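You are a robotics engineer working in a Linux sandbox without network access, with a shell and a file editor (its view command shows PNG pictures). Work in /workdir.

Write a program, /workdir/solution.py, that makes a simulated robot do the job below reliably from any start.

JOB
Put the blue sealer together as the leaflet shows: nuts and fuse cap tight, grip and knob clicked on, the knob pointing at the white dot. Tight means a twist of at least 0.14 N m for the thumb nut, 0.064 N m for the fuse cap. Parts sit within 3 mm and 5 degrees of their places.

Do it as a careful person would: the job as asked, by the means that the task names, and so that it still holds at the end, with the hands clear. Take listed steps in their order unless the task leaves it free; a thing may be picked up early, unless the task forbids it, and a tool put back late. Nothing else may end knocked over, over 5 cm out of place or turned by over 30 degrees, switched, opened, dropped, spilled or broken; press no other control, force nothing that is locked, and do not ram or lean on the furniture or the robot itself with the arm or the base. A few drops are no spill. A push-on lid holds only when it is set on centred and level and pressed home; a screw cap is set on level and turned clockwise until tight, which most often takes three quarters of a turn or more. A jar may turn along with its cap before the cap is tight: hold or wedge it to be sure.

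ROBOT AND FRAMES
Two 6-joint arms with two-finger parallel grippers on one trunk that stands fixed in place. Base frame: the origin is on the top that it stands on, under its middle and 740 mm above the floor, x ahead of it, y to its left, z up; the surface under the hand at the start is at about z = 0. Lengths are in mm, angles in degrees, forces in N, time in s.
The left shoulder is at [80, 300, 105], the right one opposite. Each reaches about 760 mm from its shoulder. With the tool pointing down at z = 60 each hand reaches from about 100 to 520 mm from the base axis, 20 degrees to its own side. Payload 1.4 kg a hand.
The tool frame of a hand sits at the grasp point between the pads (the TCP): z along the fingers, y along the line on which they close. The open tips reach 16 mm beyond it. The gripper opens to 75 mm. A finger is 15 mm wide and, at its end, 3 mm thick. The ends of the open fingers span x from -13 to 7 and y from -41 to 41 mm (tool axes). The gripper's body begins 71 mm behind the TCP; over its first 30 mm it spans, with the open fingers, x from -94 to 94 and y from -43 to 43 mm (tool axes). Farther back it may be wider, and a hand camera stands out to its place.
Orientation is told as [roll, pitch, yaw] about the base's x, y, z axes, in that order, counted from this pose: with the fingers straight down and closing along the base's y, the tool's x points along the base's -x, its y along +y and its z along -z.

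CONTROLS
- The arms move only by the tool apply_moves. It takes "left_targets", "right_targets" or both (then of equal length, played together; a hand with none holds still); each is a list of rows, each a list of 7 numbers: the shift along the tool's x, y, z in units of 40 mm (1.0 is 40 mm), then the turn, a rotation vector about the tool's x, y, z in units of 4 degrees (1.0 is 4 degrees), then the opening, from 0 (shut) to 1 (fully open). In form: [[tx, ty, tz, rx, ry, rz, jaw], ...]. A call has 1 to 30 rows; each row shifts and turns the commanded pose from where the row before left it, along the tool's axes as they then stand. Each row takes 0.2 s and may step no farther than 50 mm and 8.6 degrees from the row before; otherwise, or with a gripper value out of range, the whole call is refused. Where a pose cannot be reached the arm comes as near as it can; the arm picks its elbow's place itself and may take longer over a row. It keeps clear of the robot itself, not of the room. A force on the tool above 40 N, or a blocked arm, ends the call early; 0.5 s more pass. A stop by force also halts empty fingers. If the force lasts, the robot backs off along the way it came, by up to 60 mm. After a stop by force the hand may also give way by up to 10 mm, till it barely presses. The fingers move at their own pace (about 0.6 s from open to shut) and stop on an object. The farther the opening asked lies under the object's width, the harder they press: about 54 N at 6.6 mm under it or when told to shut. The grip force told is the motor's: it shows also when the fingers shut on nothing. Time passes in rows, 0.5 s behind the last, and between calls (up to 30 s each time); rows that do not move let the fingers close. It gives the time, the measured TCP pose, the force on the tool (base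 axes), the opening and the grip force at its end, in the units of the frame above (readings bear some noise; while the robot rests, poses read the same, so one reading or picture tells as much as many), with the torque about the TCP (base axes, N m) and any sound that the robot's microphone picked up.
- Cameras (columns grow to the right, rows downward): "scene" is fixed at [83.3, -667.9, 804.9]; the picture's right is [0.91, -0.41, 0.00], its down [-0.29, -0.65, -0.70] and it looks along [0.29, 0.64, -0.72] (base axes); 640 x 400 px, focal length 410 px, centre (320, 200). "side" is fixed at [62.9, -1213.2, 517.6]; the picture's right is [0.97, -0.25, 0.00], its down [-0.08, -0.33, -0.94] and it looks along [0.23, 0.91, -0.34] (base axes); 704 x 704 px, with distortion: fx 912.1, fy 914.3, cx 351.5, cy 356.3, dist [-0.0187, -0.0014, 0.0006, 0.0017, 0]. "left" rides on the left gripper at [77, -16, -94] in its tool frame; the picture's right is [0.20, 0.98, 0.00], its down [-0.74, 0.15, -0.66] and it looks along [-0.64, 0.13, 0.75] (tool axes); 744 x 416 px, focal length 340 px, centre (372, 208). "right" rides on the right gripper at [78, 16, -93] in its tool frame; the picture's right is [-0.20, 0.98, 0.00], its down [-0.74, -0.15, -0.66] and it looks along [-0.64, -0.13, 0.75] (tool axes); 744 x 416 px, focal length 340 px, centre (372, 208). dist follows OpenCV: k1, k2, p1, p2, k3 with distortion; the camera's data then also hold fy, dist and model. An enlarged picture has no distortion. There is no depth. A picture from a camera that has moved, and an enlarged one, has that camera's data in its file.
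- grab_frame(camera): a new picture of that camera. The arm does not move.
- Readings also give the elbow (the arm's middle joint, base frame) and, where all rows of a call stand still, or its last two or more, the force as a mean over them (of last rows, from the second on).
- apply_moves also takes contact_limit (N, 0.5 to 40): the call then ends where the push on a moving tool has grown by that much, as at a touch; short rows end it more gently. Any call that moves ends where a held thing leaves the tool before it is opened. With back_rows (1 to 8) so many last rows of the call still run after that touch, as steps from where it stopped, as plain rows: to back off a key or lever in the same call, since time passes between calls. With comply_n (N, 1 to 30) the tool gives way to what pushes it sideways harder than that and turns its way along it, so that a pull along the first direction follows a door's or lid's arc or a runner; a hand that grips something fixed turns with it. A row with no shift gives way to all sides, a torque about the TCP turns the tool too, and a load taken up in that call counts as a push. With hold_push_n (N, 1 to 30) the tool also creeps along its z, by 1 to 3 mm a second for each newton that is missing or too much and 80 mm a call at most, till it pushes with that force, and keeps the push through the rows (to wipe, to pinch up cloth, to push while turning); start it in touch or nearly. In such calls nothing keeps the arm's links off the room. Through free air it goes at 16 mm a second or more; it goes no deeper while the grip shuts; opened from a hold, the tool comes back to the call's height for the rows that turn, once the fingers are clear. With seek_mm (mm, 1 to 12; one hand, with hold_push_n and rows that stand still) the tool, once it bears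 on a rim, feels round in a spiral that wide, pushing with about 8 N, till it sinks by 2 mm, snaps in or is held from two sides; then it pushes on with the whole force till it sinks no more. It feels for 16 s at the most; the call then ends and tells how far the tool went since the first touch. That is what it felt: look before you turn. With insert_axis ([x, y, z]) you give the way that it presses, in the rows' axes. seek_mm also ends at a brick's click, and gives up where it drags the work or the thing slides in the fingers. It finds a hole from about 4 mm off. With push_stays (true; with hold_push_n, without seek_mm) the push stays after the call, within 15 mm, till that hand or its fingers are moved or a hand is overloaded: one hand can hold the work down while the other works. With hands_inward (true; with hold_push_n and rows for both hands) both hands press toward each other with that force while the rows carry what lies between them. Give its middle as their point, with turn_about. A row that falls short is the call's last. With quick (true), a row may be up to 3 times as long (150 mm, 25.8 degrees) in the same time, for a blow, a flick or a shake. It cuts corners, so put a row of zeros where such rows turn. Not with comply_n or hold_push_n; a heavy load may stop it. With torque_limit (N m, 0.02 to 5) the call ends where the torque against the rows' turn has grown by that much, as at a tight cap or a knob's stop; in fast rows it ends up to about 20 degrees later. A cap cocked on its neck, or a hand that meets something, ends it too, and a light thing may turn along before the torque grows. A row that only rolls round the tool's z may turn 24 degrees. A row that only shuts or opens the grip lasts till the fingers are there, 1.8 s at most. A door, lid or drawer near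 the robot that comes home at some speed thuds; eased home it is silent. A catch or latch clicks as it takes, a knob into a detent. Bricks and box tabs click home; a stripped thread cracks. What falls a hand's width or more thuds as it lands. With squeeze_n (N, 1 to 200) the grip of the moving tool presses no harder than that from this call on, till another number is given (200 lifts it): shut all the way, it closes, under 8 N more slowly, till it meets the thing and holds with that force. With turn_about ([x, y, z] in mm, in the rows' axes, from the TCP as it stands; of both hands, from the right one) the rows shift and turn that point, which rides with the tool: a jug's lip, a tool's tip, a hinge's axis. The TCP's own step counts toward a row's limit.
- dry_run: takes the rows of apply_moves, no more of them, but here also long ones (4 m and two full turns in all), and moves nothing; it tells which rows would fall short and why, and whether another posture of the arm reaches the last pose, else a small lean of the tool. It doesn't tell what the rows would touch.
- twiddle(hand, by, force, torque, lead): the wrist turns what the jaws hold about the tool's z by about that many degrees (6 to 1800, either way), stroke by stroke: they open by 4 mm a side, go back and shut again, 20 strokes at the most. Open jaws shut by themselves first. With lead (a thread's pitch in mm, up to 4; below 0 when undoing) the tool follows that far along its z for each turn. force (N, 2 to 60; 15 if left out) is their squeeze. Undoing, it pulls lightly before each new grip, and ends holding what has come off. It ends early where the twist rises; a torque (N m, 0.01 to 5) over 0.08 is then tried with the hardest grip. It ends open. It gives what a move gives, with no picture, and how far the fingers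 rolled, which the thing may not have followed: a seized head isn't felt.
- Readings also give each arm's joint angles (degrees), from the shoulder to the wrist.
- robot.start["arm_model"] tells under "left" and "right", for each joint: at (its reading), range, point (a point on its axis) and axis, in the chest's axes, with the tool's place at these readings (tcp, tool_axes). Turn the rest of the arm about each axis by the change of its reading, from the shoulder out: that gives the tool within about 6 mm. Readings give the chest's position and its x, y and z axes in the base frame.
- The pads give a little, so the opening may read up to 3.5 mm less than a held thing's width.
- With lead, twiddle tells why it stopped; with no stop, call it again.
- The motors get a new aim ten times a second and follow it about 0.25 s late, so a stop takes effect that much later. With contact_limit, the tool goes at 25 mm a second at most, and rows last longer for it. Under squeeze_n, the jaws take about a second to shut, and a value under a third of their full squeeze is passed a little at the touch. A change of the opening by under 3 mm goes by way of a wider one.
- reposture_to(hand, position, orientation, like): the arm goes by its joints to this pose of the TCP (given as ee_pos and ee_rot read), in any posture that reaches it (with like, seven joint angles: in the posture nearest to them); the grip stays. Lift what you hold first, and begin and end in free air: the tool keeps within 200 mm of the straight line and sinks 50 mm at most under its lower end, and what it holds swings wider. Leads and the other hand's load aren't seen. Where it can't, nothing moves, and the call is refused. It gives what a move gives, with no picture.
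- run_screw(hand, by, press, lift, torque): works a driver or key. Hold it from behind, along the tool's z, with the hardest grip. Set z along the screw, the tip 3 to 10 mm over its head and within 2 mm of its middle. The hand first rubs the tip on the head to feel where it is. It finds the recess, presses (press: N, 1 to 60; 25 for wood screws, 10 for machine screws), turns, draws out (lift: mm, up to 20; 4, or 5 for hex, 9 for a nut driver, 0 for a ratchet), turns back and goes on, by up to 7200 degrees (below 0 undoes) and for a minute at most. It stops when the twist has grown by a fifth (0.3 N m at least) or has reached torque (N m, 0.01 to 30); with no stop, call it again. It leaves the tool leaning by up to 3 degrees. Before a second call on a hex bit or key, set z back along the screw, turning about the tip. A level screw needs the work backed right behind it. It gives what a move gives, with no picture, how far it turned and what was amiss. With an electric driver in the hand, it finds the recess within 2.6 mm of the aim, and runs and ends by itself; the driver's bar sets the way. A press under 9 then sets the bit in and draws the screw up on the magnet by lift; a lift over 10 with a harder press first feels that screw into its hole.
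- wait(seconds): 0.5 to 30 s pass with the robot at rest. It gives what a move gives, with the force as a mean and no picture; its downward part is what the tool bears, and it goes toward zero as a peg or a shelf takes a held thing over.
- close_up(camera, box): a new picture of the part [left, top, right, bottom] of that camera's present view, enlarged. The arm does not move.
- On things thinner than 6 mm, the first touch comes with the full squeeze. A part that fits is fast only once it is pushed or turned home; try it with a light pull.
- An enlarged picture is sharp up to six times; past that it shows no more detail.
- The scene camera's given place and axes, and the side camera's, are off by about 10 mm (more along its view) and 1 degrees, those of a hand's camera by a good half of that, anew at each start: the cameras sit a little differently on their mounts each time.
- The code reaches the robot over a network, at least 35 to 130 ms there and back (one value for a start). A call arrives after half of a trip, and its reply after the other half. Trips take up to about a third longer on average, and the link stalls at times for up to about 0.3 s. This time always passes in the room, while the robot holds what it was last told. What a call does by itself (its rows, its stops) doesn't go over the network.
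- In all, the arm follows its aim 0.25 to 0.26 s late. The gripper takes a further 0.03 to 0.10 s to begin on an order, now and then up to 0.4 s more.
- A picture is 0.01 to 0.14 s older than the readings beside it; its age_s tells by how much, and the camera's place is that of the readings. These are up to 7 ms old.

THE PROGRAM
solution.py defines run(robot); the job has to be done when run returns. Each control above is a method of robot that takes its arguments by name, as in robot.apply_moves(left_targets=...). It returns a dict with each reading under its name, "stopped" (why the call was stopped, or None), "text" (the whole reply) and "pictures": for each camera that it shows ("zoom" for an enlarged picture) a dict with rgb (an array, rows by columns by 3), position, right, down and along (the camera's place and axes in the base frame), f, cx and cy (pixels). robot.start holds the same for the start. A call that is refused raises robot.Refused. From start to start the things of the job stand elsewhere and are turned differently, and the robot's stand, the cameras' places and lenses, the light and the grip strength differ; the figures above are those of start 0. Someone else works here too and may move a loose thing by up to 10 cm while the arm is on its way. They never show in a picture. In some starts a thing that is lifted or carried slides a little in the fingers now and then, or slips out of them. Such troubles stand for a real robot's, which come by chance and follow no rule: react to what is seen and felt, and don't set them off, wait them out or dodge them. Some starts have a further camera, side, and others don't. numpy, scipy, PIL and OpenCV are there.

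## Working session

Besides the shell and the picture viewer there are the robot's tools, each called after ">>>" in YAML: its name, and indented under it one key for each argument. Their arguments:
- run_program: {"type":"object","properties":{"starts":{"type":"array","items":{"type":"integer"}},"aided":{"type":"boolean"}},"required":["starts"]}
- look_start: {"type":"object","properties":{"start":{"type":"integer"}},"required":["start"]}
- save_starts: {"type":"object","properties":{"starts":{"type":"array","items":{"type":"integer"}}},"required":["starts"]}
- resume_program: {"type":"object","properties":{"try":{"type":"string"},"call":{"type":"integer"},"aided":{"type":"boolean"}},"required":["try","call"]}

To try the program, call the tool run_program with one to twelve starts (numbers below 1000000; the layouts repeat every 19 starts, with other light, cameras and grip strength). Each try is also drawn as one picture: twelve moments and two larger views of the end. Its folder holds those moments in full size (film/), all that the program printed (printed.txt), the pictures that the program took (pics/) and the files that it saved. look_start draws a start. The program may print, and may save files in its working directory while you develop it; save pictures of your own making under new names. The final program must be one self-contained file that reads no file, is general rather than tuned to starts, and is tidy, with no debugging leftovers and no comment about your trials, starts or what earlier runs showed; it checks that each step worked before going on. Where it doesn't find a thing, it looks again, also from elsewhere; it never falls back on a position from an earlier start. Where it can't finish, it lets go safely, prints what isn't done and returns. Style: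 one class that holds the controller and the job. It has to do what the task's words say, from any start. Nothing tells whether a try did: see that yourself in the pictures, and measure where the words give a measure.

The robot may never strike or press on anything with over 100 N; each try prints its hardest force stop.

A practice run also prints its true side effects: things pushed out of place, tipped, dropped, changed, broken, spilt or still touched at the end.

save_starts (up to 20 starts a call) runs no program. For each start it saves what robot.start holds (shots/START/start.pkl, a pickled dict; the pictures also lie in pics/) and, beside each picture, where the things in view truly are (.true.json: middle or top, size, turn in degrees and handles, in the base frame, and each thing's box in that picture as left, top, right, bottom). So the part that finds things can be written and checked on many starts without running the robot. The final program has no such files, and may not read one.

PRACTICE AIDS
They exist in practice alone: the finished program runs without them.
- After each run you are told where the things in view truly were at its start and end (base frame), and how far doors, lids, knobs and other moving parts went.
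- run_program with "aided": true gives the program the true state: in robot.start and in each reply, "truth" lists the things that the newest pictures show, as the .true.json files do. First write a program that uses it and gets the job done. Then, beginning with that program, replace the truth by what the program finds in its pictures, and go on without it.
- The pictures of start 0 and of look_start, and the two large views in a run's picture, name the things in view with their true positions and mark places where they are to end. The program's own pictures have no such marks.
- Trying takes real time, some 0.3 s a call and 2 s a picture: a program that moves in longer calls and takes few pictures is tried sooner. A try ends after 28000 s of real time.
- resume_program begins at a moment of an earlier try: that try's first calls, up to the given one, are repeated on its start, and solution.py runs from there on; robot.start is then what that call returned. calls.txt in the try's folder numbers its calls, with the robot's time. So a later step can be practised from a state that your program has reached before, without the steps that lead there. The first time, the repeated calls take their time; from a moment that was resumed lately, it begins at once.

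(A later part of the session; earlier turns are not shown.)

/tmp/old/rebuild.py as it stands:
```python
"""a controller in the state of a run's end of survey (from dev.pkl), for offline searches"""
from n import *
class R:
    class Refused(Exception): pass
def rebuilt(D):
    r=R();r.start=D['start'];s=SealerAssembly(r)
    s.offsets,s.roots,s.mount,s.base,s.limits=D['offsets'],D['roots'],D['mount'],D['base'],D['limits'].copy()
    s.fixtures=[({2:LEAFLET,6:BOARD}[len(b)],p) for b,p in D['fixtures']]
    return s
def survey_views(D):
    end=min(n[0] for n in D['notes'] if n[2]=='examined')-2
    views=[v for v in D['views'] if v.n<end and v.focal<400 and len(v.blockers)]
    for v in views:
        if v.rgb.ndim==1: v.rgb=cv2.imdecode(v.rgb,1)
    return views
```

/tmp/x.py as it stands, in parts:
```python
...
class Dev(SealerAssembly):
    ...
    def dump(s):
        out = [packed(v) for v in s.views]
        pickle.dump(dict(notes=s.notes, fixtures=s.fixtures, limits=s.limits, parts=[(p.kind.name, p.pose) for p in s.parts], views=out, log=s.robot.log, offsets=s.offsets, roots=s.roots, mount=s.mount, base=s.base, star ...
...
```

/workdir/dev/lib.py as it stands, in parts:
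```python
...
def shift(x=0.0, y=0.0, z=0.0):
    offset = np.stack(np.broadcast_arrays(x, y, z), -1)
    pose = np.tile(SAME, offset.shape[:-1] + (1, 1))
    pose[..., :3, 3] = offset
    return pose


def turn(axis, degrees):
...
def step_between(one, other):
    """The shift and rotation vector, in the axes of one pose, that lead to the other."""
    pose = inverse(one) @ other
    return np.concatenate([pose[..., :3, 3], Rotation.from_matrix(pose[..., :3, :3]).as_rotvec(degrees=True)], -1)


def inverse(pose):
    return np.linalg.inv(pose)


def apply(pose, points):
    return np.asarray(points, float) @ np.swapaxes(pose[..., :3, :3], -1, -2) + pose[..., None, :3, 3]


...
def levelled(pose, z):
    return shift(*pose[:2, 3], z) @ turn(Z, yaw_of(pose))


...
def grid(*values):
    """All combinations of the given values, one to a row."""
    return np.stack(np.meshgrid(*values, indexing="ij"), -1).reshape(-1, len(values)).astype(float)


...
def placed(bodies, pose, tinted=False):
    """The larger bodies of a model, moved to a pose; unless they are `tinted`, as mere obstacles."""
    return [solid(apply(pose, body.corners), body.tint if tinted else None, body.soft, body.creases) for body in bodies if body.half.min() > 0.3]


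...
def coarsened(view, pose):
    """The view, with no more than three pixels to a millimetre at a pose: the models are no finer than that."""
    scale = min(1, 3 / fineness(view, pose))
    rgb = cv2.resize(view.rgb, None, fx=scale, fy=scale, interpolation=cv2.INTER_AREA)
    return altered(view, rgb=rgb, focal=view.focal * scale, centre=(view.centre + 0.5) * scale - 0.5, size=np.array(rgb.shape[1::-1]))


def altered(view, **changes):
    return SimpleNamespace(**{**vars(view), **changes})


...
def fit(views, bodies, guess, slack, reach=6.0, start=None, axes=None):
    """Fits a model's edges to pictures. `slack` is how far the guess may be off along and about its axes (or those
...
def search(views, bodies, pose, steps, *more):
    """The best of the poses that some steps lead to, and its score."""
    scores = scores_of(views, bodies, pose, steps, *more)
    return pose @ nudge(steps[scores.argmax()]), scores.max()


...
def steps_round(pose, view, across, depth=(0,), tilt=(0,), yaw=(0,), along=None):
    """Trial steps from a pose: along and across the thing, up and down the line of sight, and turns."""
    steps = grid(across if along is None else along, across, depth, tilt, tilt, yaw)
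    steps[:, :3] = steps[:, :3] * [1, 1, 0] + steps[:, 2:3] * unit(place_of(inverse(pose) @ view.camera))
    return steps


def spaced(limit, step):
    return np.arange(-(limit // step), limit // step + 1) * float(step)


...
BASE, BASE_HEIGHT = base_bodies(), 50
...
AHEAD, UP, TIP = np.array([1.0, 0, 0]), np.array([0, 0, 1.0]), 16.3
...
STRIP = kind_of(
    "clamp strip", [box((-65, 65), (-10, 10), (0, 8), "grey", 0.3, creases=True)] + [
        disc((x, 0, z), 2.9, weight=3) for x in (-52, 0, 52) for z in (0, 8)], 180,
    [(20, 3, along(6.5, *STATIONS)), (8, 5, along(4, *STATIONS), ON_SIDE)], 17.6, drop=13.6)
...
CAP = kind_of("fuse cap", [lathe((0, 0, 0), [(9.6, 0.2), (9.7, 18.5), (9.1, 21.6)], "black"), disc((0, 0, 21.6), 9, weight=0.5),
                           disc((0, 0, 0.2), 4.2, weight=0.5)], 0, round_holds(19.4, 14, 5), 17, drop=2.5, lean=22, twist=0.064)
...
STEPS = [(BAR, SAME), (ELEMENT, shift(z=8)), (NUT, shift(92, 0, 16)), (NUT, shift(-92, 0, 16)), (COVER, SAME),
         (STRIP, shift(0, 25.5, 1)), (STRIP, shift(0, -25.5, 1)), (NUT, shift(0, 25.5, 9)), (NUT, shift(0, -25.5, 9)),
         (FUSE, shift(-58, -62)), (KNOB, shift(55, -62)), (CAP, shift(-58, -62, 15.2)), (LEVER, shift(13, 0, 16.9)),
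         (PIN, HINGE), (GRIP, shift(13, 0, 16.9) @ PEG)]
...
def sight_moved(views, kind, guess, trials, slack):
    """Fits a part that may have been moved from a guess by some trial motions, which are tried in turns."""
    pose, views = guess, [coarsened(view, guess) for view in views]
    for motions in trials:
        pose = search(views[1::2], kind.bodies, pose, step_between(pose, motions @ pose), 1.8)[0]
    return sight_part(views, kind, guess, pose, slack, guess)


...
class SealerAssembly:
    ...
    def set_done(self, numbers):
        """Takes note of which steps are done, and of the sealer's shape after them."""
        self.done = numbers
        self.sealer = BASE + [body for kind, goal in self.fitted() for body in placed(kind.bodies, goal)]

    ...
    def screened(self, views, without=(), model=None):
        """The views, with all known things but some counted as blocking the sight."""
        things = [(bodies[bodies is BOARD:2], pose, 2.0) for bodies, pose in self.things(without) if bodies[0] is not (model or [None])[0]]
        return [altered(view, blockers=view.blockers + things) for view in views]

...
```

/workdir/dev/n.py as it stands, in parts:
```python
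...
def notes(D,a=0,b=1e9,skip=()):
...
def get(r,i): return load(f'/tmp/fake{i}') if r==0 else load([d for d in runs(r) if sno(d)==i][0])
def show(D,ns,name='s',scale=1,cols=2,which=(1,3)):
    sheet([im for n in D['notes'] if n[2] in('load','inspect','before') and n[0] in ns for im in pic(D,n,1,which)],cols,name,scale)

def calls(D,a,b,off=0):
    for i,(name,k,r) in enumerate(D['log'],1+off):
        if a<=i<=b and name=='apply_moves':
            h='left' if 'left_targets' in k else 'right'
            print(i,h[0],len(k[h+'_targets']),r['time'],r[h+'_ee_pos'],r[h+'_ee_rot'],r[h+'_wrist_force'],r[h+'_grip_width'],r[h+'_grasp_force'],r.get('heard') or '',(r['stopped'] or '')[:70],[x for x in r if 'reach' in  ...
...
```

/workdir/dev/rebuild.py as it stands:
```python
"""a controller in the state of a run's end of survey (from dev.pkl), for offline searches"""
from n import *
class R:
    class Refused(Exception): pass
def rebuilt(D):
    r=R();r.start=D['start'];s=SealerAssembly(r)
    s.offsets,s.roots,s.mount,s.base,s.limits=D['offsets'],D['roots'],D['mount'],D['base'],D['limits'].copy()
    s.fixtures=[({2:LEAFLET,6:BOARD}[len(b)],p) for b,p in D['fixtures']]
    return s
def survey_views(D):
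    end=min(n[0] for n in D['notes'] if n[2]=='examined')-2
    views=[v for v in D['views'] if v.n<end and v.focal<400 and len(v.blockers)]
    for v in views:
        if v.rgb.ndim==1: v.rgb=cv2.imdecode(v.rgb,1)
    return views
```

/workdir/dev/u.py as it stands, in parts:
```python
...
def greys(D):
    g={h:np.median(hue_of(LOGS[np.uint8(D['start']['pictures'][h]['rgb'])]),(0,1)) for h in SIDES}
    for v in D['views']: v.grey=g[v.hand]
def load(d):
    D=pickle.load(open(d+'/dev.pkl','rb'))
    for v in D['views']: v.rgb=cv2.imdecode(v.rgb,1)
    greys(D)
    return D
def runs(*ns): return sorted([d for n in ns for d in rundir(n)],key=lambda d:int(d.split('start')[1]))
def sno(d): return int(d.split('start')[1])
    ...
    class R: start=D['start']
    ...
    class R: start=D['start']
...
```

```bash
cd /workdir/dev; export OMP_NUM_THREADS=1; cat > z3.py <<'E'
from n import *
import pickle
S=[]
for r in (28,26,25):
  for d in runs(r):
    try: D=pickle.load(open(d+'/dev.pkl','rb'))
    except Exception: continue
    greys(D);V={v.n:v for v in D['views']}
    for n in D['notes']:
        if len(n)>3 and isinstance(n[3],str) and n[3]=='clamp strip' and n[2] in('examined','before','load','inspect'):
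            ns,pose={'examined':lambda:(n[5],n[6]),'before':lambda:([n[6]],n[7]),'load':lambda:(n[6],n[7]),'inspect':lambda:(n[6],n[7])}[n[2]]()
            T=[t['centre'] for k in ns for t in D['log'][k-1][2].get('truth') or [] if t['name']==n[3]]
            err=min([(abs(e[1])*3+abs(e[2]),e[0]) for e in [apply(inverse(pose),t)[0] for t in T]],default=(0,np.nan))
            S.append((r,sno(d),n[0],n[2],np.ravel(n[4])[0],err,pose,[V[k] for k in ns]))
pickle.dump(S,open('/tmp/strips.pkl','wb'));print(len(S))
E
python z3.py; ls -la /tmp/strips.pkl; cat > z4.py <<'E'
from n import *
import pickle
S=pickle.load(open('/tmp/strips.pkl','rb'));R=[];t0=time.time()
steps = grid(spaced(8, 1), spaced(2, 1), [0], [0], [0], spaced(1, 1))
for r,st,n,what,sc,err,pose,views in S:
    views=[coarsened(altered(v,rgb=cv2.imdecode(v.rgb,1)),pose) for v in views]
    out=[]
    for x in (0,-52,52):
        p,a=search(views,STRIP.bodies,pose@shift(x),steps,1.5,40)
        b=search(views,STRIP.bodies,p,np.zeros((1,6)),1.5,25,AHEAD)[1]
        c=search(views,STRIP.bodies[:1],p,np.zeros((1,6)),1.5,8,AHEAD)[1]
        out.append((a,b,c))
    out=np.array(out);R.append((r,st,n,what,sc,err,out[0],out[1:].max(0)-out[0]))
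pickle.dump(R,open('/tmp/strips_r.pkl','wb'));print((time.time()-t0)/len(S))
for what in('examined','before','load','inspect'):
    good=np.array([x[7] for x in R if x[3]==what and abs(x[5][1])<20 and x[5][0]<45]);print(what,len(good),'good margins max',good.max(0),'p90',np.percentile(good,90,axis=0),'med',np.median(good,0))
    for x in R:
        if x[3]==what and (abs(x[5][1])>20 and x[5][0]<45 or x[7][0]>0 and x[5][0]<45): print('  ',*x[:3],round(x[4],2),np.round(x[5]),np.round(x[6],2).tolist(),np.round(x[7],2).tolist())
E
python z4.py
```

```text
380
-rw-r--r-- 1 agent agent 189694923 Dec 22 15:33 /tmp/strips.pkl
0.10938556257047151
examined 94 good margins max [0.  0.2 0. ] p90 [-0.   0.  -0.2] med [-0.1 -0.1 -0.6]
   28 57 59 0.36 [ 10. -50.] [0.37, 0.25, -0.08] [0.32, 0.4, 0.74]
   28 57 61 0.39 [12. 55.] [0.41, 0.28, 0.01] [0.26, 0.2, 0.03]
   28 58 67 0.44 [  4. -48.] [0.44, 0.35, -0.03] [0.39, 0.46, 0.74]
   28 58 660 0.49 [9. 3.] [0.5, 0.18, -0.02] [0.01, 0.13, -0.1]
   28 58 707 0.42 [  6. -51.] [0.39, 0.14, -0.04] [0.35, 0.55, 0.79]
   28 58 747 0.31 [24. 26.] [0.3, 0.08, 0.01] [0.05, 0.08, -0.06]
   28 58 756 0.35 [  9. -33.] [0.38, 0.04, -0.05] [0.11, 0.01, 0.05]
   28 58 783 0.33 [  21. -104.] [0.25, -0.01, -0.02] [0.12, -0.04, -0.04]
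   28 58 849 0.45 [ 23. -54.] [0.45, 0.34, 0.23] [0.1, -0.07, -0.08]
   28 58 912 0.6 [  5. -54.] [0.4, 0.16, -0.0] [0.24, 0.22, 0.61]
   28 58 945 0.44 [  4. -53.] [0.32, 0.12, -0.07] [0.31, 0.33, 0.78]
   28 61 86 0.29 [  37. -698.] [0.35, -0.12, -0.11] [-0.04, 0.0, -0.14]
   28 63 688 0.38 [13. 50.] [0.24, 0.17, -0.08] [0.3, 0.32, 0.48]
   28 63 700 0.28 [ 6. 39.] [0.24, 0.01, -0.03] [0.09, 0.04, -0.05]
   28 63 786 0.48 [12. 50.] [0.44, 0.26, 0.01] [0.23, 0.24, 0.36]
   28 63 796 0.39 [14. 52.] [0.28, 0.2, -0.0] [0.11, 0.17, 0.29]
   28 63 863 0.31 [ 44. -13.] [0.35, -0.04, -0.13] [0.0, 0.0, 0.02]
   28 63 968 0.49 [23. 50.] [0.48, 0.15, 0.0] [0.12, 0.09, 0.19]
   28 63 981 0.22 [27. 61.] [0.5, -0.05, -0.3] [-0.0, 0.11, 0.14]
   28 68 89 0.45 [  8. -51.] [0.46, 0.31, -0.08] [0.33, 0.43, 0.53]
   28 68 106 0.26 [ 7. 39.] [0.29, -0.01, -0.02] [0.17, 0.03, 0.09]
   28 69 53 0.8 [  10. -115.] [0.8, 0.64, 0.65] [-0.14, -0.08, -0.75]
   28 71 61 0.33 [  9. -49.] [0.38, 0.17, -0.1] [0.27, 0.45, 0.57]
   28 85 98 0.53 [  9. -52.] [0.53, 0.46, 0.01] [0.27, 0.27, 0.5]
   28 85 605 0.37 [14. 55.] [0.4, 0.25, -0.01] [0.23, 0.2, 0.16]
   28 85 608 0.48 [ 11. -51.] [0.47, 0.44, 0.0] [0.34, 0.34, 0.78]
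   28 85 625 0.56 [ 11. -55.] [0.53, 0.36, -0.03] [0.16, 0.37, 0.74]
   28 85 630 0.4 [14. 51.] [0.28, 0.13, -0.01] [0.22, 0.25, 0.47]
   28 85 655 0.49 [ 13. -55.] [0.39, 0.14, -0.09] [0.36, 0.42, 0.57]
   28 85 660 0.41 [ 13. -51.] [0.36, 0.18, -0.06] [0.27, 0.27, 0.55]
   28 85 697 0.59 [13. 55.] [0.42, 0.27, 0.2] [0.1, 0.11, 0.31]
   28 85 706 0.42 [ 13. -51.] [0.21, 0.02, -0.11] [0.16, 0.17, 0.22]
   28 85 718 0.44 [13. 54.] [0.33, 0.13, -0.05] [0.22, 0.1, 0.19]
   28 85 726 0.48 [ 19. -55.] [0.27, 0.06, -0.13] [0.18, 0.11, 0.27]
   28 85 813 0.4 [ 13. -51.] [0.41, 0.3, -0.01] [0.26, 0.32, 0.25]
   28 85 816 0.5 [10. 53.] [0.46, 0.35, -0.13] [0.35, 0.41, 0.9]
   28 85 839 0.37 [ 15. -53.] [0.3, 0.21, 0.0] [0.2, 0.16, 0.4]
   28 85 864 0.51 [ 14. -53.] [0.36, 0.2, -0.05] [0.27, 0.34, 0.34]
   28 85 869 0.55 [ 18. -55.] [0.27, 0.07, -0.13] [0.08, 0.03, 0.1]
before 37 good margins max [0.  0.1 0.3] p90 [ 0.   0.  -0.4] med [-0.1 -0.2 -0.7]
   28 58 561 0.74 [ 6. -0.] [0.68, 0.3, 0.92] [0.03, -0.08, -0.92]
   28 58 634 0.08 [36. -3.] [0.28, -0.03, 0.11] [0.03, 0.13, 0.07]
   28 63 798 0.58 [ 4. 51.] [0.83, 0.66, -0.02] [0.04, 0.17, 0.83]
   28 69 540 0.84 [ 12. 115.] [0.9, 0.82, 0.93] [-0.13, -0.36, -0.93]
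   28 69 609 0.74 [12. -1.] [0.83, 0.58, -0.16] [0.05, 0.06, 0.3]
   28 69 626 0.81 [6. 2.] [0.84, 0.72, 0.94] [0.01, -0.2, -1.08]
   28 85 557 0.63 [12.  1.] [0.66, 0.61, 0.73] [0.03, -0.25, -0.82]
   28 85 728 0.42 [ 11. -59.] [0.4, 0.22, 0.0] [0.16, 0.2, 0.02]
   28 85 871 0.38 [ 17. -56.] [0.35, 0.23, -0.0] [0.12, 0.2, 0.81]
load 102 good margins max [-0.   0.  -0.2] p90 [-0.1 -0.2 -0.6] med [-0.2 -0.3 -0.8]
   28 85 749 0.55 [  6. -56.] [0.52, 0.46, 0.0] [0.31, 0.42, 0.79]
   28 85 755 0.59 [  7. -56.] [0.6, 0.51, 0.09] [0.28, 0.39, 0.74]
   28 85 760 0.45 [  9. -53.] [0.57, 0.44, -0.08] [0.17, 0.27, 0.64]
   28 85 889 0.47 [  7. -56.] [0.48, 0.41, 0.03] [0.36, 0.46, 0.79]
   28 85 895 0.52 [  6. -56.] [0.55, 0.45, 0.06] [0.32, 0.42, 0.74]
   28 85 900 0.51 [  7. -56.] [0.55, 0.43, -0.06] [0.33, 0.4, 0.84]
inspect 22 good margins max [-0.1 -0.1 -0.3] p90 [-0.1 -0.2 -0.6] med [-0.2 -0.3 -0.8]
   28 85 769 0.68 [ 5. 52.] [0.57, 0.27, 0.02] [0.16, 0.25, 0.34]
   28 85 909 0.69 [ 6. 56.] [0.53, 0.17, -0.12] [0.33, 0.61, 0.76]
```

```bash
cd /workdir/dev; export OMP_NUM_THREADS=1; cat > z5.py <<'E'
from n import *
import pickle
sc={}
for r in (28,26,25):
  for d in runs(r):
    try: D=pickle.load(open(d+'/dev.pkl','rb'))
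    except Exception: continue
    for n in D['notes']:
        if n[2]=='inspect': sc.setdefault((n[3],len(n[6])),[]).append((round(n[4],2),r,sno(d),n[0]))
    # cover creep
    out=[]
    dn=[n for n in D['notes'] if n[2]=='done']
    if r==28:
      for a,b in zip(dn[4:],dn[5:]):
        E=[]
        for name,k,rep in D['log'][a[0]:b[0]]:
            T={t['name']:t for t in rep.get('truth') or []}
            if 'strip cover' in T and 'sealer base' in T:
                B=T['sealer base'];base=shift(*B['centre'][:2])@turn(Z,B['yaw'])@shift(-20,24,50)
                E.append(apply(inverse(base),T['strip cover']['centre'])[0][0])
        out.append(round(E[-1],1) if E else None)
      ins=[n for n in D['notes'] if n[2]=='inspect' and n[3]=='strip cover'][-1]
      print(sno(d),'seen',round(apply(inverse(ins[8])@ins[7],[0,0,0])[0][0],1),*out)
for k,v in sc.items(): print(k,len(v),'med',np.median([x[0] for x in v]),sorted(v)[:5])
E
python z5.py | sed 's/np.float64//g'; python n.py 28 63 1600 2400 | grep "inspect fuse cap\|setback\|plan\|tight\|lifted" | cut -c1-150
```

```text
57 seen -0.2 -0.4 -0.4 -0.4 -0.4 -0.4 -0.4 -0.4 -0.4 -1.4 -1.4 -1.4
58 seen -0.1 0.2 0.2 0.2 0.2 0.2 0.2 0.2 0.2 0.2 0.2
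60 seen 0.3 0.8 0.8 0.8 0.8 0.8 0.8 0.8 0.8 0.8 0.8
61 seen -0.3 0.7 -0.1 -0.1 -0.1 -0.1 -0.1 -0.1 -0.1 -0.1 -0.1
63 seen 1.3 0.8 0.8 0.8 -0.1 -0.1 -0.1
64 seen -0.1 -0.6 -0.6 -0.6 -0.6 -0.6 -0.6 -0.1 -0.1 -0.1 -0.1
68 seen 0.2 0.1 0.1 0.2 0.2 0.2 0.2 0.2 0.2 0.2 0.2
69 seen 0.6 1.2 1.2 1.2 1.2 1.2 1.2 1.1 1.1 1.1 1.1
71 seen -0.9 -2.2 -2.2 -2.1 -2.1 -2.1 -2.1 -2.2 -2.2 -2.2 -2.2 -2.2
73 seen 0.1 -1.0 -1.0 0.4 0.4 0.4 0.4 0.4 0.4 0.4 0.4
75 seen 0.2 0.6 0.6 0.6 1.6 1.6 1.6 1.6 1.6 1.6 1.6
85 seen -0.6 -0.8 -0.8 -0.8 -0.8 -0.8 -0.8 -0.8 -0.8 -4.9 -4.9 -3.8
('insulating bar', 4) 12 med 0.975 [(0.93, 28, 75, 132), (0.95, 28, 58, 189), (0.95, 28, 63, 207), (0.97, 28, 64, 222), (0.97, 28, 68, 159)]
('heating element', 4) 12 med 0.94 [(0.9, 28, 61, 246), (0.93, 28, 69, 197), (0.93, 28, 73, 225), (0.94, 28, 58, 239), (0.94, 28, 60, 203)]
('thumb nut', 4) 65 med 0.88 [(0.13, 26, 3, 134), (0.22, 26, 3, 44), (0.66, 28, 60, 714), (0.68, 28, 75, 948), (0.8, 28, 60, 252)]
('thumb nut', 2) 103 med 0.87 [(0.62, 28, 57, 281), (0.64, 28, 75, 953), (0.66, 28, 64, 966), (0.74, 28, 64, 397), (0.74, 28, 73, 274)]
('strip cover', 4) 15 med 0.95 [(0.87, 28, 68, 539), (0.93, 28, 85, 552), (0.94, 25, 12, 96), (0.94, 28, 61, 582), (0.94, 28, 71, 496)]
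('clamp strip', 4) 24 med 0.925 [(0.68, 28, 85, 769), (0.69, 28, 85, 909), (0.82, 28, 61, 641), (0.86, 28, 58, 611), (0.88, 28, 61, 698)]
('fuse', 4) 16 med 0.905 [(0.23, 28, 63, 1745), (0.27, 25, 8, 47), (0.29, 26, 8, 124), (0.88, 28, 57, 1012), (0.88, 28, 60, 993)]
('timer knob', 4) 15 med 0.82 [(0.79, 28, 69, 1141), (0.8, 26, 10, 286), (0.8, 28, 73, 1069), (0.81, 26, 0, 268), (0.81, 28, 58, 1421)]
('fuse cap', 4) 19 med 0.69 [(0.27, 25, 3, 55), (0.33, 26, 3, 237), (0.37, 28, 63, 1695), (0.52, 28, 75, 1157), (0.55, 28, 61, 1183)]
('fuse cap', 2) 24 med 0.57 [(0.32, 28, 63, 1687), (0.48, 28, 57, 1150), (0.48, 28, 60, 1147), (0.51, 28, 71, 1092), (0.52, 28, 69, 1221)]
('pressure arm', 4) 44 med 0.78 [(0.6, 28, 64, 1546), (0.67, 28, 61, 1333), (0.68, 25, 16, 190), (0.7, 28, 69, 1381), (0.7, 28, 71, 1373)]
('hinge pin', 4) 13 med 0.84 [(0.66, 28, 58, 1661), (0.75, 28, 61, 1482), (0.79, 28, 85, 1882), (0.81, 28, 73, 1681), (0.82, 28, 85, 1865)]
('palm grip', 4) 11 med 0.75 [(0.6, 28, 58, 1739), (0.68, 28, 85, 1945), (0.69, 28, 61, 1562), (0.71, 28, 57, 1450), (0.72, 28, 71, 1587)]
1635 2881 inspect fuse cap 0.69 [ 0.7  0.7  1.6  2.7 -1.3  1.2] [0.3, 0.64]
1640 2892 inspect fuse cap 0.57 [-0.1 -0.   1.7  0.1  0.   0. ] [0.35]
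1681 2984 tight [0.0, 0.1, 0.14, 0.11, 0.09, 0.11, 0.14, 0.09, 0.15, 0.12, 0.1, 0.14, 0.14, 0.23]
1687 2989 inspect fuse cap 0.32 [-0.  -0.1 -3.7  0.1 -0.1  0. ] [0.17]
1687 2989 setback Setback('the fuse cap is not down on its seat')
1695 2996 inspect fuse cap 0.37 [-1.9 -4.9 -1.5 -1.4 -0.2  0.9] [0.55, 0.13]
1695 2996 plan fuse cap left 1.48 True False 0.99 False
1731 3045 setback Setback('the fuse cap does not go in')
1880 3411 plan fuse right 13.36 True False 0.69 False
1889 3429 setback Setback('the fuse was not caught')
```

```bash
cd /workdir/dev; export OMP_NUM_THREADS=1; cat > z6.py <<'E'
from n import *
D=get(28,63)
show(D,[1640,1687,1695],'s',0.7,2)
for i in (1640,1660,1682,1687,1695,1705,1712,1720,1731,1745):
    print(i,[(t['centre'],t.get('tilt')) for k in range(i-4,i) for t in D['log'][k][2].get('truth') or [] if t['name'] in('fuse cap','sealer base')][-2:])
calls(D,1660,1686);notes(D,1695,1732,('base','arrive'))
E
python z6.py | cut -c1-170; grep -n "def sheet" -A8 util.py
```

```text
1640 [([408.0, -3.0, 45.0], 0), ([367.0, 74.0, 79.0], 0)]
1660 [([408.0, -3.0, 45.0], 0), ([367.0, 74.0, 77.0], 0)]
1682 [([408.0, -3.0, 45.0], 0), ([367.0, 74.0, 77.0], 0)]
1687 [([408.0, -3.0, 45.0], 0), ([367.0, 74.0, 77.0], 0)]
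1695 [([408.0, -3.0, 45.0], 0), ([367.0, 74.0, 77.0], 0)]
1705 [([414.0, -2.0, 51.0], 3), ([376.0, 75.0, 87.0], 3)]
1712 [([415.0, -1.0, 48.0], 3), ([378.0, 77.0, 82.0], 4)]
1720 [([415.0, -1.0, 49.0], 4), ([379.0, 77.0, 84.0], 4)]
1731 [([412.0, -1.0, 45.0], 0), ([373.0, 77.0, 77.0], 0)]
1745 [([409.0, -1.0, 45.0], 0), ([368.0, 75.0, 77.0], 0)]
1660 l 1 2957.8 [372.6, 92.0, 96.4] [-0.9, 2.3, -153.4] [0.4, -0.1, 1.7] 18.6 10.0   
1661 l 1 2958.7 [372.7, 92.0, 96.3] [-0.9, 2.3, -153.5] [1.3, 0.1, 0.6] 30.7 0.1   
1662 l 30 2965.3 [367.2, 85.1, 94.7] [0.8, -0.2, 63.4] [1.8, -2.2, 1.3] 30.7 0.1   
1663 l 2 2966.3 [367.4, 85.6, 93.9] [0.6, -0.4, 78.6] [1.3, -0.3, 0.7] 30.7 0.1   
1664 l 1 2967.8 [367.9, 85.5, 93.4] [0.1, -0.4, 78.8] [1.8, 0.2, -0.6] 19.4 8.9   
1665 l 30 2969.0 [368.9, 85.9, 94.3] [0.4, -0.8, 67.4] [0.4, -0.8, 0.5] 19.4 9.3  stopped in row 3 (left hand): the torque grew by the amount asked; the 
1666 l 1 2970.0 [368.7, 86.5, 93.1] [0.5, -0.8, 67.7] [0.9, -0.5, -0.3] 30.7 0.1   
1667 l 2 2970.9 [362.9, 84.5, 88.4] [0.0, -0.3, 79.0] [2.4, 0.5, 0.4] 30.7 0.1   
1668 l 1 2971.9 [367.3, 83.6, 88.2] [-1.1, -0.5, 79.7] [2.0, -1.5, 0.6] 18.7 58.4   
1669 l 2 2972.8 [367.6, 84.3, 88.6] [-1.1, -0.5, 78.3] [2.5, -1.0, 0.8] 18.5 58.3   
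1670 l 2 2973.8 [367.3, 84.1, 88.8] [-0.6, -0.6, 77.5] [1.1, 0.7, 0.2] 18.5 58.1   
1671 l 2 2974.8 [367.2, 84.1, 88.8] [-0.6, -0.6, 76.8] [2.3, -0.2, 0.6] 18.5 57.9   
1672 l 2 2975.7 [367.1, 84.0, 88.9] [-0.6, -0.4, 75.7] [1.4, -0.9, -0.4] 18.5 58.2   
1673 l 2 2976.7 [367.1, 84.1, 89.0] [-0.6, -0.4, 74.9] [0.8, -0.5, 0.1] 18.5 58.2   
1674 l 2 2977.7 [367.1, 83.6, 89.0] [-0.6, -0.4, 74.1] [2.1, -1.3, 0.2] 18.4 58.1   
1675 l 2 2978.6 [367.2, 83.9, 89.0] [-0.6, -0.3, 73.2] [2.2, -0.3, -0.3] 18.4 57.8   
1676 l 2 2979.6 [367.1, 83.3, 89.1] [-0.6, -0.4, 72.3] [0.3, 0.7, -0.3] 18.4 58.5   
1677 l 2 2980.5 [367.1, 83.5, 89.3] [-0.3, -0.3, 71.3] [1.9, -0.5, -1.3] 18.4 58.0   
1678 l 2 2981.5 [367.0, 83.6, 89.4] [-0.3, -0.4, 70.2] [1.1, -0.2, 0.8] 18.4 58.0   
1679 l 2 2982.4 [366.6, 83.5, 89.3] [-0.3, -0.3, 69.4] [1.2, 0.9, 0.7] 18.4 58.1   
1680 l 2 2983.4 [366.9, 83.8, 89.5] [-0.4, -0.4, 68.4] [1.7, -1.6, -0.1] 18.4 57.6   
1681 l 2 2984.4 [366.7, 83.6, 89.6] [-0.2, -0.4, 68.1] [2.1, -0.1, -0.2] 18.4 57.7   
1682 l 1 2985.3 [363.7, 85.1, 89.3] [0.1, -0.4, 66.2] [0.6, -0.7, 0.3] 27.8 0.4   
1683 l 5 2986.9 [362.1, 85.1, 94.4] [-0.7, -0.4, 67.0] [1.0, 0.3, -2.0] 27.9 1.0   
1684 l 3 2988.1 [351.7, 90.1, 114.4] [0.2, -0.5, 67.6] [-0.3, -0.2, -0.8] 27.7 0.1   
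1685 l 1 2989.0 [351.8, 90.1, 115.7] [0.1, -0.5, 67.6] [-0.2, -0.2, -1.2] 74.6 0.0   
1695 2996 inspect fuse cap 0.37 [-1.9 -4.9 -1.5 -1.4 -0.2  0.9] [0.55, 0.13]
1695 2996 plan fuse cap left 1.48 True False 0.99 False
1698 3004 before fuse cap 0.37 [-7.  -0.6 -0.1  0.1  0.1 -0.3] 1698
1702 3010 gripped fuse cap 18.1 [-0.1  0.2 -0.1  0.4 -0.1 -0.1]
    miss [0.7 9.9] [-9.9 -0.2  0.7  0.6  2.1  4.4]
    miss [ 1.3 10.8] [-10.8   0.2   1.3   0.6   5.4   2.1]
    miss [ 1.2 10.6] [-10.6   0.3   1.2  -0.5   4.7   1.3]
    miss [ 1.1 10.4] [-10.4   0.3   1.1  -0.6   4.2   1. ]
    miss [ 1.  10.1] [-10.1   0.4   1.   -0.5   3.7   0.7]
    miss [ 1.1 10.3] [-10.3   0.1   1.1  -1.3   3.6   0.5]
    miss [ 1.2 10.9] [-10.9  -0.2   1.2  -1.7   4.4  -0. ]
    miss [ 1.2 10.8] [-10.8  -0.1   1.2  -1.2   3.8  -0. ]
1731 3045 setback Setback('the fuse cap does not go in')
8:def sheet(ims,cols,name='s',scale=1):
9-    h=max(i.shape[0] for i in ims);w=max(i.shape[1] for i in ims)
10-    rows=-(-len(ims)//cols);S=np.zeros((rows*h,cols*w,3),np.uint8)
11-    for k,i in enumerate(ims): S[k//cols*h:k//cols*h+i.shape[0],k%cols*w:k%cols*w+i.shape[1]]=i
12-    if scale!=1: S=cv2.resize(S,None,fx=scale,fy=scale,interpolation=cv2.INTER_AREA if scale<1 else cv2.INTER_CUBIC)
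13-    Image.fromarray(S).save(f'/workdir/pics/{name}.png')
14-def overlay(view,items,scale=1,reach=3,gamma=0.75):
15-    from vis import Outline
16-    im=(255*(view.rgb/255)**gamma).astype(np.uint8)
```

View /workdir/pics/s.png

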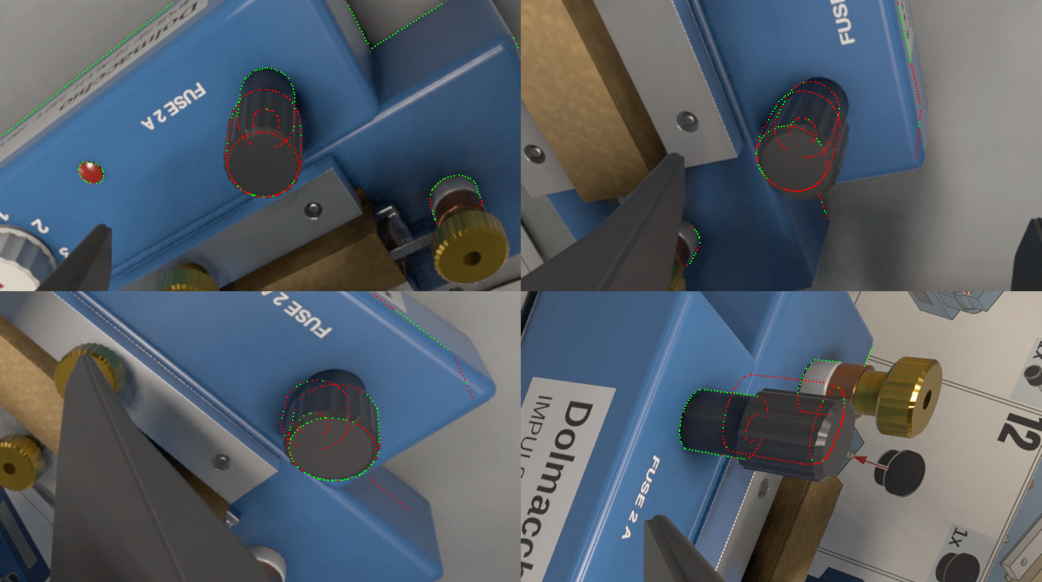

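```bash
cd /workdir/dev; export OMP_NUM_THREADS=1; cat > z7.py <<'E'
from n import *
import pickle
goal=STEPS[11][1]
def insp(views,base,kind,watched):
    place, loose = base @ goal, watched
    lift, x, y, yaw = grid(np.arange(-2, kind.entry + 2), spaced(4 * loose, 1), spaced(4 * loose, 1), [0]).T
    trials = [base @ shift(*np.outer(lift, kind.way).T) @ goal @ shift(x, y) @ turn(Z, yaw) @ inverse(place)]
    slack = (3, 3, 4, 2, 2, 4) if loose else (*0.3 + 4 * abs(kind.way @ goal[:3, :3]), 0.3, 0.3, 0.3)
    pose, score = sight_moved(views, kind, place, trials, slack)
    return f'{score:.2f} {step_between(place,pose)[:3]}'
for d in runs(28):
    D=pickle.load(open(d+'/dev.pkl','rb'));greys(D);V={v.n:v for v in D['views']}
    for n in D['notes']:
        if n[2]=='inspect' and n[3]=='fuse cap':
            views=[altered(V[k],rgb=cv2.imdecode(V[k].rgb,1)) for k in n[6]]
            T=[t['centre'][2] for k in n[6] for t in D['log'][k-1][2].get('truth') or [] if t['name']==n[3]]
            bs=[round(m[3],2) for m in D['notes'] if m[2]=='base' and len(m)>5 and m[5] in n[6]]
            print(sno(d),n[0],T[0]-76.1,bs,*[f'{insp(views,n[8],altered(CAP,bodies=[altered(b,tint=t) if i==0 else b for i,b in enumerate(CAP.bodies)]),len(views)>2):24s}' for t in('black','any','unblue')])
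E
python z7.py | cut -c1-170 | sed 's/000000000[0-9]*//'
```

```text
57 1145 2.9 [0.92, 0.87] 0.65 [ 0.5 -0.6  2.2]    0.79 [-0.  -0.4  2.7]    0.66 [0.1 0.4 1.9]      
57 1150 2.9 [0.87] 0.49 [-0.  -0.   2.5]    0.73 [ 0. -0.  3.]       0.69 [0.  0.  2.9]      
57 1180 0.9 [0.85] 0.58 [ 0.  -0.2  1.5]    0.77 [ 0.  -0.3  1.3]    0.64 [ 0.  -0.2  1.5]   
58 1467 2.9 [0.9, 0.9] 0.67 [ 0.4 -0.5  2. ]    0.83 [-0.3  0.3  2.2]    0.57 [-0.5  1.   1.7]   
58 1472 2.9 [0.92] 0.61 [0.5 0.  3. ]       0.78 [ 0.3 -0.   2.9]    0.67 [ 0.1 -0.   3.2]   
58 1504 0.9 [0.89] 0.61 [ 0.1 -0.2  1.2]    0.80 [-0.   0.1  0.8]    0.67 [-0.   0.1  0.9]   
60 1090 2.9 [0.88, 0.94] 0.72 [ 0.  -0.1  1.7]    0.81 [-0.3 -0.4  2.4]    0.69 [-0.7  0.3  1.4]   
60 1095 2.9 [0.94] 0.63 [-0.3 -0.1  3.2]    0.72 [-0.1 -0.1  3.1]    0.69 [-0.2 -0.1  3.1]   
60 1147 0.9 [0.9] 0.48 [-0. -0.  2.]       0.79 [-0.1  0.3  1.3]    0.66 [-0.   0.1  1.7]   
61 1183 2.9 [0.93, 0.87] 0.55 [0.4 1.2 1.6]       0.84 [-0.3  0.1  2.6]    0.59 [-0.2  0.6  2. ]   
61 1188 2.9 [0.9] 0.60 [-0.  -0.1  1.3]    0.72 [ 0.1 -0.   2.3]    0.70 [ 0.1 -0.   2.3]   
61 1238 0.9 [0.86] 0.61 [-0.  -0.1  1.1]    0.79 [-0.  -0.1  0.9]    0.68 [ 0.  -0.   0.9]   
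63 1635 2.9 [0.95, 0.93] 0.69 [0.7 0.6 1.6]       0.85 [-0.1  0.3  2.4]    0.65 [-0.1  0.1  2. ]   
63 1640 2.9 [0.87] 0.57 [-0.1 -0.   1.7]    0.71 [ 0.1 -0.1  2.3]    0.70 [ 0.1 -0.1  2.3]   
63 1687 0.9 [0.66] 0.31 [-0.  -0.1 -3.6]    0.54 [-0.5 -0.6 -1.7]    0.50 [-0.5 -0.6 -1.6]   
63 1695 0.9 [0.54, 0.69] 0.37 [-1.9 -4.9 -1.6]    0.65 [ 1.5 -5.3  3. ]    0.39 [-0.7 -5.2 -0.9]   
64 1202 2.9 [0.95, 0.9] 0.54 [0.5 1.2 1.5]       0.85 [-0.1  0.4  2. ]    0.63 [-0.2 -0.5  2.8]   
64 1207 2.9 [0.93] 0.61 [-0.  -0.   1.2]    0.72 [-0.   0.   2.4]    0.68 [-0.   0.1  2.4]   
64 1259 0.9 [0.92] 0.57 [-0.1 -0.2  1. ]    0.77 [ 0.  -0.   0.8]    0.71 [0.1 0.  0.8]      
68 1210 2.9 [0.92, 0.92] 0.73 [ 0.1 -0.4  1.9]    0.76 [-0.1 -0.5  2.5]    0.48 [-0.6  0.2  0.8]   
68 1215 2.9 [0.93] 0.62 [-0.1 -0.1  2.8]    0.73 [-0.1 -0.1  2.8]    0.73 [-0.1 -0.1  2.8]   
68 1254 0.9 [0.95] 0.56 [ 0.1 -0.1  1.4]    0.77 [ 0.1 -0.   1.1]    0.68 [ 0.1 -0.   1.1]   
69 1186 2.9 [0.88, 0.89] 0.69 [ 0.2 -0.2  1.9]    0.85 [-0.4 -0.2  2.2]    0.62 [-0.4 -0.   2.2]   
69 1191 2.9 [0.92] 0.64 [0.2 0.1 3.1]       0.75 [-0.  -0.   2.9]    0.68 [-0.1 -0.   3. ]   
69 1221 0.9 [0.93] 0.52 [ 0.  -0.1  1.6]    0.76 [0.  0.1 1.2]       0.68 [-0.2  0.2  1. ]   
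71 1043 2.9 [0.94, 0.86] 0.77 [0.7 0.7 2. ]       0.73 [0.3 0.7 1.9]       0.64 [0.2 0.4 2. ]      
71 1048 2.9 [0.94] 0.60 [ 0.6 -0.1  2.5]    0.72 [ 0.4 -0.1  2.3]    0.64 [ 0.  -0.   3.2]   
71 1092 0.9 [0.89] 0.51 [ 0.  -0.3  1.5]    0.75 [ 0.  -0.3  1.2]    0.69 [ 0.  -0.2  1.3]   
73 1120 2.9 [0.91, 0.88] 0.70 [-0.2 -0.3  1.7]    0.81 [0.5 0.3 2.5]       0.59 [-0.5  1.1  1.6]   
73 1125 2.9 [0.92] 0.57 [-0.2 -0.2  3.1]    0.69 [-0.1 -0.1  2.8]    0.69 [-0.1 -0.1  2.7]   
73 1167 0.9 [0.95] 0.55 [ 0.1 -0.1  1.4]    0.76 [-0.   0.1  1.3]    0.64 [-0.1  0.1  1.3]   
75 1157 2.9 [0.96, 0.93] 0.51 [0.6 0.9 1.6]       0.84 [-0.   0.5  2. ]    0.64 [-0.1  0.6  2.1]   
75 1162 2.9 [0.89] 0.54 [ 0.  -0.1  2.2]    0.75 [ 0.1 -0.   2.6]    0.75 [ 0.1 -0.   2.6]   
75 1196 0.9 [0.9] 0.58 [-0.  -0.3  1. ]    0.81 [-0.  -0.3  0.8]    0.68 [ 0.  -0.1  1. ]   
85 1356 2.9 [0.83, 0.9] 0.74 [ 0.1 -0.6  2.1]    0.83 [-0.2  0.2  2.3]    0.64 [-0.6  0.4  1.5]   
85 1361 2.9 [0.89] 0.55 [-0.  -0.   3.1]    0.73 [-0.   0.   2.8]    0.73 [-0.1 -0.   2.8]   
85 1398 0.9 [0.95] 0.56 [ 0.1 -0.1  1.4]    0.81 [-0.   0.1  1.2]    0.54 [-0.2  0.2  1.3]   
```

```bash
cd /workdir/dev; export OMP_NUM_THREADS=1; cat > z8.py <<'E'
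from rebuild import *
import pickle
allsc=[];L=[]
for d in runs(28):
    D=pickle.load(open(d+'/dev.pkl','rb'));greys(D);V={v.n:v for v in D['views']};s=rebuilt(D)
    if sno(d)==63: print([(i,[(t['centre'],t['yaw']) for t in D['log'][i-1][2].get('truth') or [] if t['name']=='sealer base']) for i in (1640,1660,1668,1675,1681,1683,1687)])
    done=0;low=[]
    for n in D['notes']:
        done+=n[2]=='done'
        if n[2]=='base' and len(n)>5:
            allsc.append(n[3])
            if n[3]<0.76:
                low.append((n[0],round(n[3],2)));s.set_done(list(range(done)));s.base=prev
                L.append((sno(d),n[0],n[3],done,prev,n[6],s.screened([V[n[5]],V[n[5]+1]],(),BASE)))
            prev=n[6]
    print(sno(d),len(low),low[:12])
print(np.percentile(allsc,[1,5,10,50]).round(2).tolist(),len(allsc));pickle.dump(L,open('/tmp/lowbase.pkl','wb'))
E
python z8.py
```

```text
57 1 [(832, 0.49)]
58 5 [(578, 0.62), (585, 0.65), (590, 0.65), (597, 0.66), (1184, 0.58)]
60 10 [(563, 0.71), (570, 0.74), (576, 0.74), (582, 0.74), (671, 0.61), (679, 0.63), (687, 0.62), (692, 0.62), (697, 0.62), (712, 0.52)]
61 0 []
[(1640, [([408.0, -3.0, 45.0], -88.0)]), (1660, [([408.0, -3.0, 45.0], -88.0)]), (1668, [([408.0, -3.0, 45.0], -88.0)]), (1675, [([408.0, -3.0, 45.0], -88.0)]), (1681, [([408.0, -3.0, 45.0], -88.0)]), (1683, [([408.0, -3.0, 45.0], -88.0)]), (1687, [([408.0, -3.0, 45.0], -88.0)])]
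63 4 [(1687, 0.66), (1693, 0.54), (1695, 0.69), (1743, 0.68)]
64 6 [(746, 0.69), (751, 0.68), (756, 0.69), (774, 0.75), (929, 0.67), (1546, 0.59)]
68 7 [(560, 0.73), (568, 0.68), (743, 0.67), (753, 0.72), (758, 0.71), (772, 0.75), (877, 0.75)]
69 7 [(94, 0.75), (197, 0.72), (564, 0.6), (578, 0.61), (1464, 0.74), (1469, 0.72), (1471, 0.2)]
71 3 [(964, 0.6), (971, 0.55), (981, 0.56)]
73 7 [(665, 0.68), (1475, 0.61), (1718, 0.73), (1725, 0.72), (1730, 0.73), (1736, 0.72), (1742, 0.71)]
75 2 [(1094, 0.75), (1099, 0.76)]
85 5 [(753, 0.76), (900, 0.72), (1283, 0.75), (1288, 0.73), (1298, 0.68)]
[0.68, 0.82, 0.84, 0.91] 2702
```

```bash
cd /workdir/dev; export OMP_NUM_THREADS=1; cat > z9.py <<'E'
from rebuild import *
import pickle
L=pickle.load(open('/tmp/lowbase.pkl','rb'))
slack=(12, 12, 5, 0.8, 0.8, 3)
for st,n,sc,done,prev,pose0,seen in L:
    seen=[altered(v,rgb=cv2.imdecode(v.rgb,1)) for v in seen]
    sealer=BASE+[b for k,g in STEPS[:done] for b in placed(k.bodies,g)];guess=levelled(prev,BASE_HEIGHT);out=[]
    for mode in range(3):
        t=time.time()
        if mode==0: pose=search(seen[:1],sealer,prev,steps_round(prev,seen[0],spaced(12,1),spaced(4,4),yaw=spaced(3,1.5)),1.5)[0]
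        elif mode==1:
            pose=search(seen[:1],sealer,guess,steps_round(guess,seen[0],spaced(20,2),spaced(15,5),yaw=spaced(7.5,1.5)),2.5)[0]
        else:
            pose=search(seen[:1],sealer,guess,steps_round(guess,seen[0],spaced(21,3),spaced(16,8),spaced(2,2),yaw=spaced(8,2)),4)[0]
            pose=search(seen[:1],sealer,pose,steps_round(pose,seen[0],spaced(3,1),spaced(6,3),spaced(1,1),yaw=spaced(1.5,.75)),1.5)[0]
        pose=fit(seen[:1],sealer,guess,slack,6,pose)[0]
        pose,score=fit(seen,sealer,guess,slack,5,pose)
        out.append(f'{score:.2f} {time.time()-t:.1f}s')
    print(st,n,round(sc,2),*out,step_between(prev,pose))
E
python z9.py
```

```text
57 832 0.49 0.76 0.1s 0.76 0.2s 0.76 0.3s [ 0.2  0.1 -1.4 -0.2  0.2  0.1]
58 578 0.62 0.88 0.2s 0.59 0.2s 0.62 0.5s [ 0.  0. -0.  0.  0. -0.]
58 585 0.65 0.62 0.1s 0.61 0.2s 0.60 0.4s [-0.2  3.2  4.3  1.8 -1.2 -1.8]
58 590 0.65 0.62 0.1s 0.61 0.2s 0.69 0.5s [-0.  -0.2  6.5  4.5  0.3  0. ]
58 597 0.66 0.64 0.1s 0.90 0.2s 0.72 0.4s [ 0.1 -0.5  6.   4.1 -0.3 -0. ]
58 1184 0.58 0.78 0.1s 0.42 0.1s 0.76 0.2s [ 0.8 -0.6 -0.2 -0.1  0.2 -0.2]
60 563 0.71 0.68 0.2s 0.66 0.3s 0.79 0.7s [ 0.   0.   0.1  0.2 -0.  -0. ]
60 570 0.74 0.71 0.3s 0.70 0.4s 0.72 0.7s [-0.  -0.   0.2  0.2  0.   0. ]
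60 576 0.74 0.79 0.2s 0.79 0.3s 0.30 0.6s [-6.4 10.  -0.5  1.5  0.4  3.1]
60 582 0.74 0.83 0.3s 0.78 0.4s 0.51 0.5s [-7.4 11.8 -2.   0.7  0.2  5.2]
60 671 0.61 0.93 0.1s 0.91 0.2s 0.90 0.3s [-0.6  2.4 -1.7 -0.2 -0.  -0.2]
60 679 0.63 0.83 0.1s 0.82 0.2s 0.84 0.2s [-1.8  1.9 -0.5 -0.1  0.1 -0.3]
60 687 0.62 0.87 0.1s 0.86 0.1s 0.86 0.2s [-1.7  1.8 -1.3 -0.2  0.  -0.2]
60 692 0.62 0.83 0.1s 0.83 0.2s 0.83 0.3s [-2.2  1.6 -0.8 -0.1 -0.3 -0.2]
60 697 0.62 0.79 0.1s 0.78 0.2s 0.78 0.3s [-2.1  2.  -0.5 -0.2 -0.6 -0.2]
60 712 0.52 0.65 0.1s 0.38 0.2s 0.32 0.3s [-10.9 -11.1  -4.7   0.    0.1   7.6]
63 1687 0.66 0.45 0.1s 0.28 0.2s 0.49 0.4s [-3.2  2.9 -6.2  1.4 -0.6 -0.7]
63 1693 0.54 0.66 0.2s 0.67 0.2s 0.62 0.4s [ 4.  -0.4  4.8  0.4 -0.6 -2.8]
63 1695 0.69 0.63 0.1s 0.91 0.1s 0.82 0.3s [ 0.8 -2.3 -0.8  0.2 -0.7 -0.1]
63 1743 0.68 0.53 0.1s 0.62 0.2s 0.64 0.4s [-3.7 -1.3  0.1  0.4  0.3  2.4]
64 746 0.69 0.95 0.1s 0.95 0.2s 0.96 0.2s [-1.3  0.4  0.7 -0.1 -0.2  0.2]
64 751 0.68 0.90 0.2s 0.90 0.2s 0.56 0.2s [ 7.9 -1.2 -3.9  0.1 -0.1  1.3]
64 756 0.69 0.89 0.2s 0.91 0.2s 0.74 0.2s [10.2 -6.5 -5.2  0.6  0.2  3. ]
64 774 0.75 0.93 0.2s 0.93 0.2s 0.93 0.3s [-2.2  1.3  1.8  0.1  0.1  0.2]
64 929 0.67 0.66 0.1s 0.80 0.2s 0.33 0.2s [-24.4  -1.3  -2.9  -0.   -0.6  -0.9]
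64 1546 0.59 0.46 0.2s 0.57 0.2s 0.52 0.4s [-1.2  1.6 -1.4 -0.1  0.3 -0.1]
68 560 0.73 0.86 0.2s 0.85 0.3s 0.86 0.8s [-0.  -0.1 -0.1 -0.  -0.   0.1]
68 568 0.68 0.84 0.2s 0.57 0.4s 0.49 0.7s [-0.1  1.8  3.8  0.8  1.1 -1. ]
68 743 0.67 0.92 0.2s 0.32 0.2s 0.54 0.3s [-11.3  -2.5  -1.3   0.8  -0.1   0.9]
68 753 0.72 0.79 0.2s 0.79 0.2s 0.45 0.3s [-8.4 -6.9 -3.2  0.   0.6  5.3]
68 758 0.71 0.84 0.2s 0.61 0.2s 0.85 0.3s [-3.  -3.2 -0.8  0.1  0.   0.6]
68 772 0.75 0.77 0.2s 0.76 0.3s 0.78 0.6s [-1.1 -3.  -2.1 -0.1 -0.3  0.2]
68 877 0.75 0.68 0.2s 0.68 0.2s 0.66 0.3s [-0.6 -0.5 -0.3  0.   0.  -0.1]
69 94 0.75 0.73 0.2s 0.73 0.4s 0.73 0.8s [-0.  0. -0. -0.  0.  0.]
69 197 0.72 0.80 0.2s 0.81 0.3s 0.80 0.4s [ 0.  -0.1 -0.3 -0.2 -0.2  0. ]
69 564 0.6 0.81 0.2s 0.80 0.2s 0.81 0.4s [ 0.1 -0.  -3.2 -1.6 -1.2  0. ]
69 578 0.61 0.78 0.2s 0.75 0.2s 0.79 0.5s [ 0.1 -0.3 -3.3 -1.1 -0.4  0. ]
69 1464 0.74 0.93 0.2s 0.93 0.2s 0.93 0.3s [1.8 2.5 3.  0.4 0.1 0.8]
69 1469 0.72 0.72 0.2s 0.72 0.2s 0.72 0.3s [ 2.7 -0.9 -1.4  1.2  1.  -1.2]
69 1471 0.2 0.19 0.2s 0.21 0.4s 0.19 0.6s [-11.7  12.7   1.5  -0.3  -1.1  -2. ]
71 964 0.6 0.57 0.2s 0.54 0.3s 0.72 0.8s [-0.9 -1.5  0.1 -0.2 -0.2  0.3]
71 971 0.55 0.54 0.2s 0.64 0.3s 0.45 0.5s [-4.4  2.9 -3.3 -0.3 -0.7 -2.6]
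71 981 0.56 0.51 0.2s 0.51 0.3s 0.62 0.6s [-3.7  4.7 -2.9  0.3  1.   0.3]
73 665 0.68 0.61 0.2s 0.26 0.1s 0.66 0.3s [-0.3  0.  -0.9 -0.3 -0.1  0.1]
73 1475 0.61 0.47 0.2s 0.53 0.2s 0.73 0.3s [ 1.  -2.7 -2.5  0.2 -0.5 -0.6]
73 1718 0.73 0.46 0.2s 0.86 0.2s 0.85 0.2s [ 1.6 -1.1  0.1  0.1 -0.  -0.2]
73 1725 0.72 0.35 0.2s 0.86 0.2s 0.55 0.3s [ 1.7 -0.7  0.1 -0.  -0.1 -0.2]
73 1730 0.73 0.33 0.1s 0.86 0.2s 0.86 0.3s [ 3.4 -0.8 -0.7 -0.1 -0.  -0.6]
73 1736 0.72 0.57 0.2s 0.85 0.2s 0.87 0.2s [ 3.5 -0.5 -0.5 -0.  -0.  -0.4]
73 1742 0.71 0.54 0.1s 0.24 0.1s 0.37 0.2s [-0.7 -0.9 -1.5  0.1  0.  -0.1]
75 1094 0.75 0.68 0.1s 0.69 0.2s 0.70 0.5s [ 0.   0.   0.  -0.2  0.2 -0. ]
75 1099 0.76 0.64 0.1s 0.69 0.3s 0.71 0.4s [ 3.3  1.4 -3.   0.5 -0.3 -0. ]
85 753 0.76 0.56 0.2s 0.58 0.3s 0.59 0.4s [-2.4 -0.8 -0.7 -0.8 -0.2  0.4]
85 900 0.72 0.71 0.1s 0.69 0.2s 0.35 0.3s [-2.   8.6 -0.9 -0.3 -1.1  0.8]
85 1283 0.75 0.73 0.2s 0.73 0.4s 0.73 0.7s [-0.1  2.2 -1.7  0.4 -0.7 -0.8]
85 1288 0.73 0.70 0.2s 0.71 0.3s 0.70 0.5s [ 0.2  2.4 -1.6  0.6 -0.8 -0.9]
85 1298 0.68 0.61 0.2s 0.61 0.3s 0.61 0.5s [ 0.4  2.6 -0.9  1.1 -0.9 -1.4]
```

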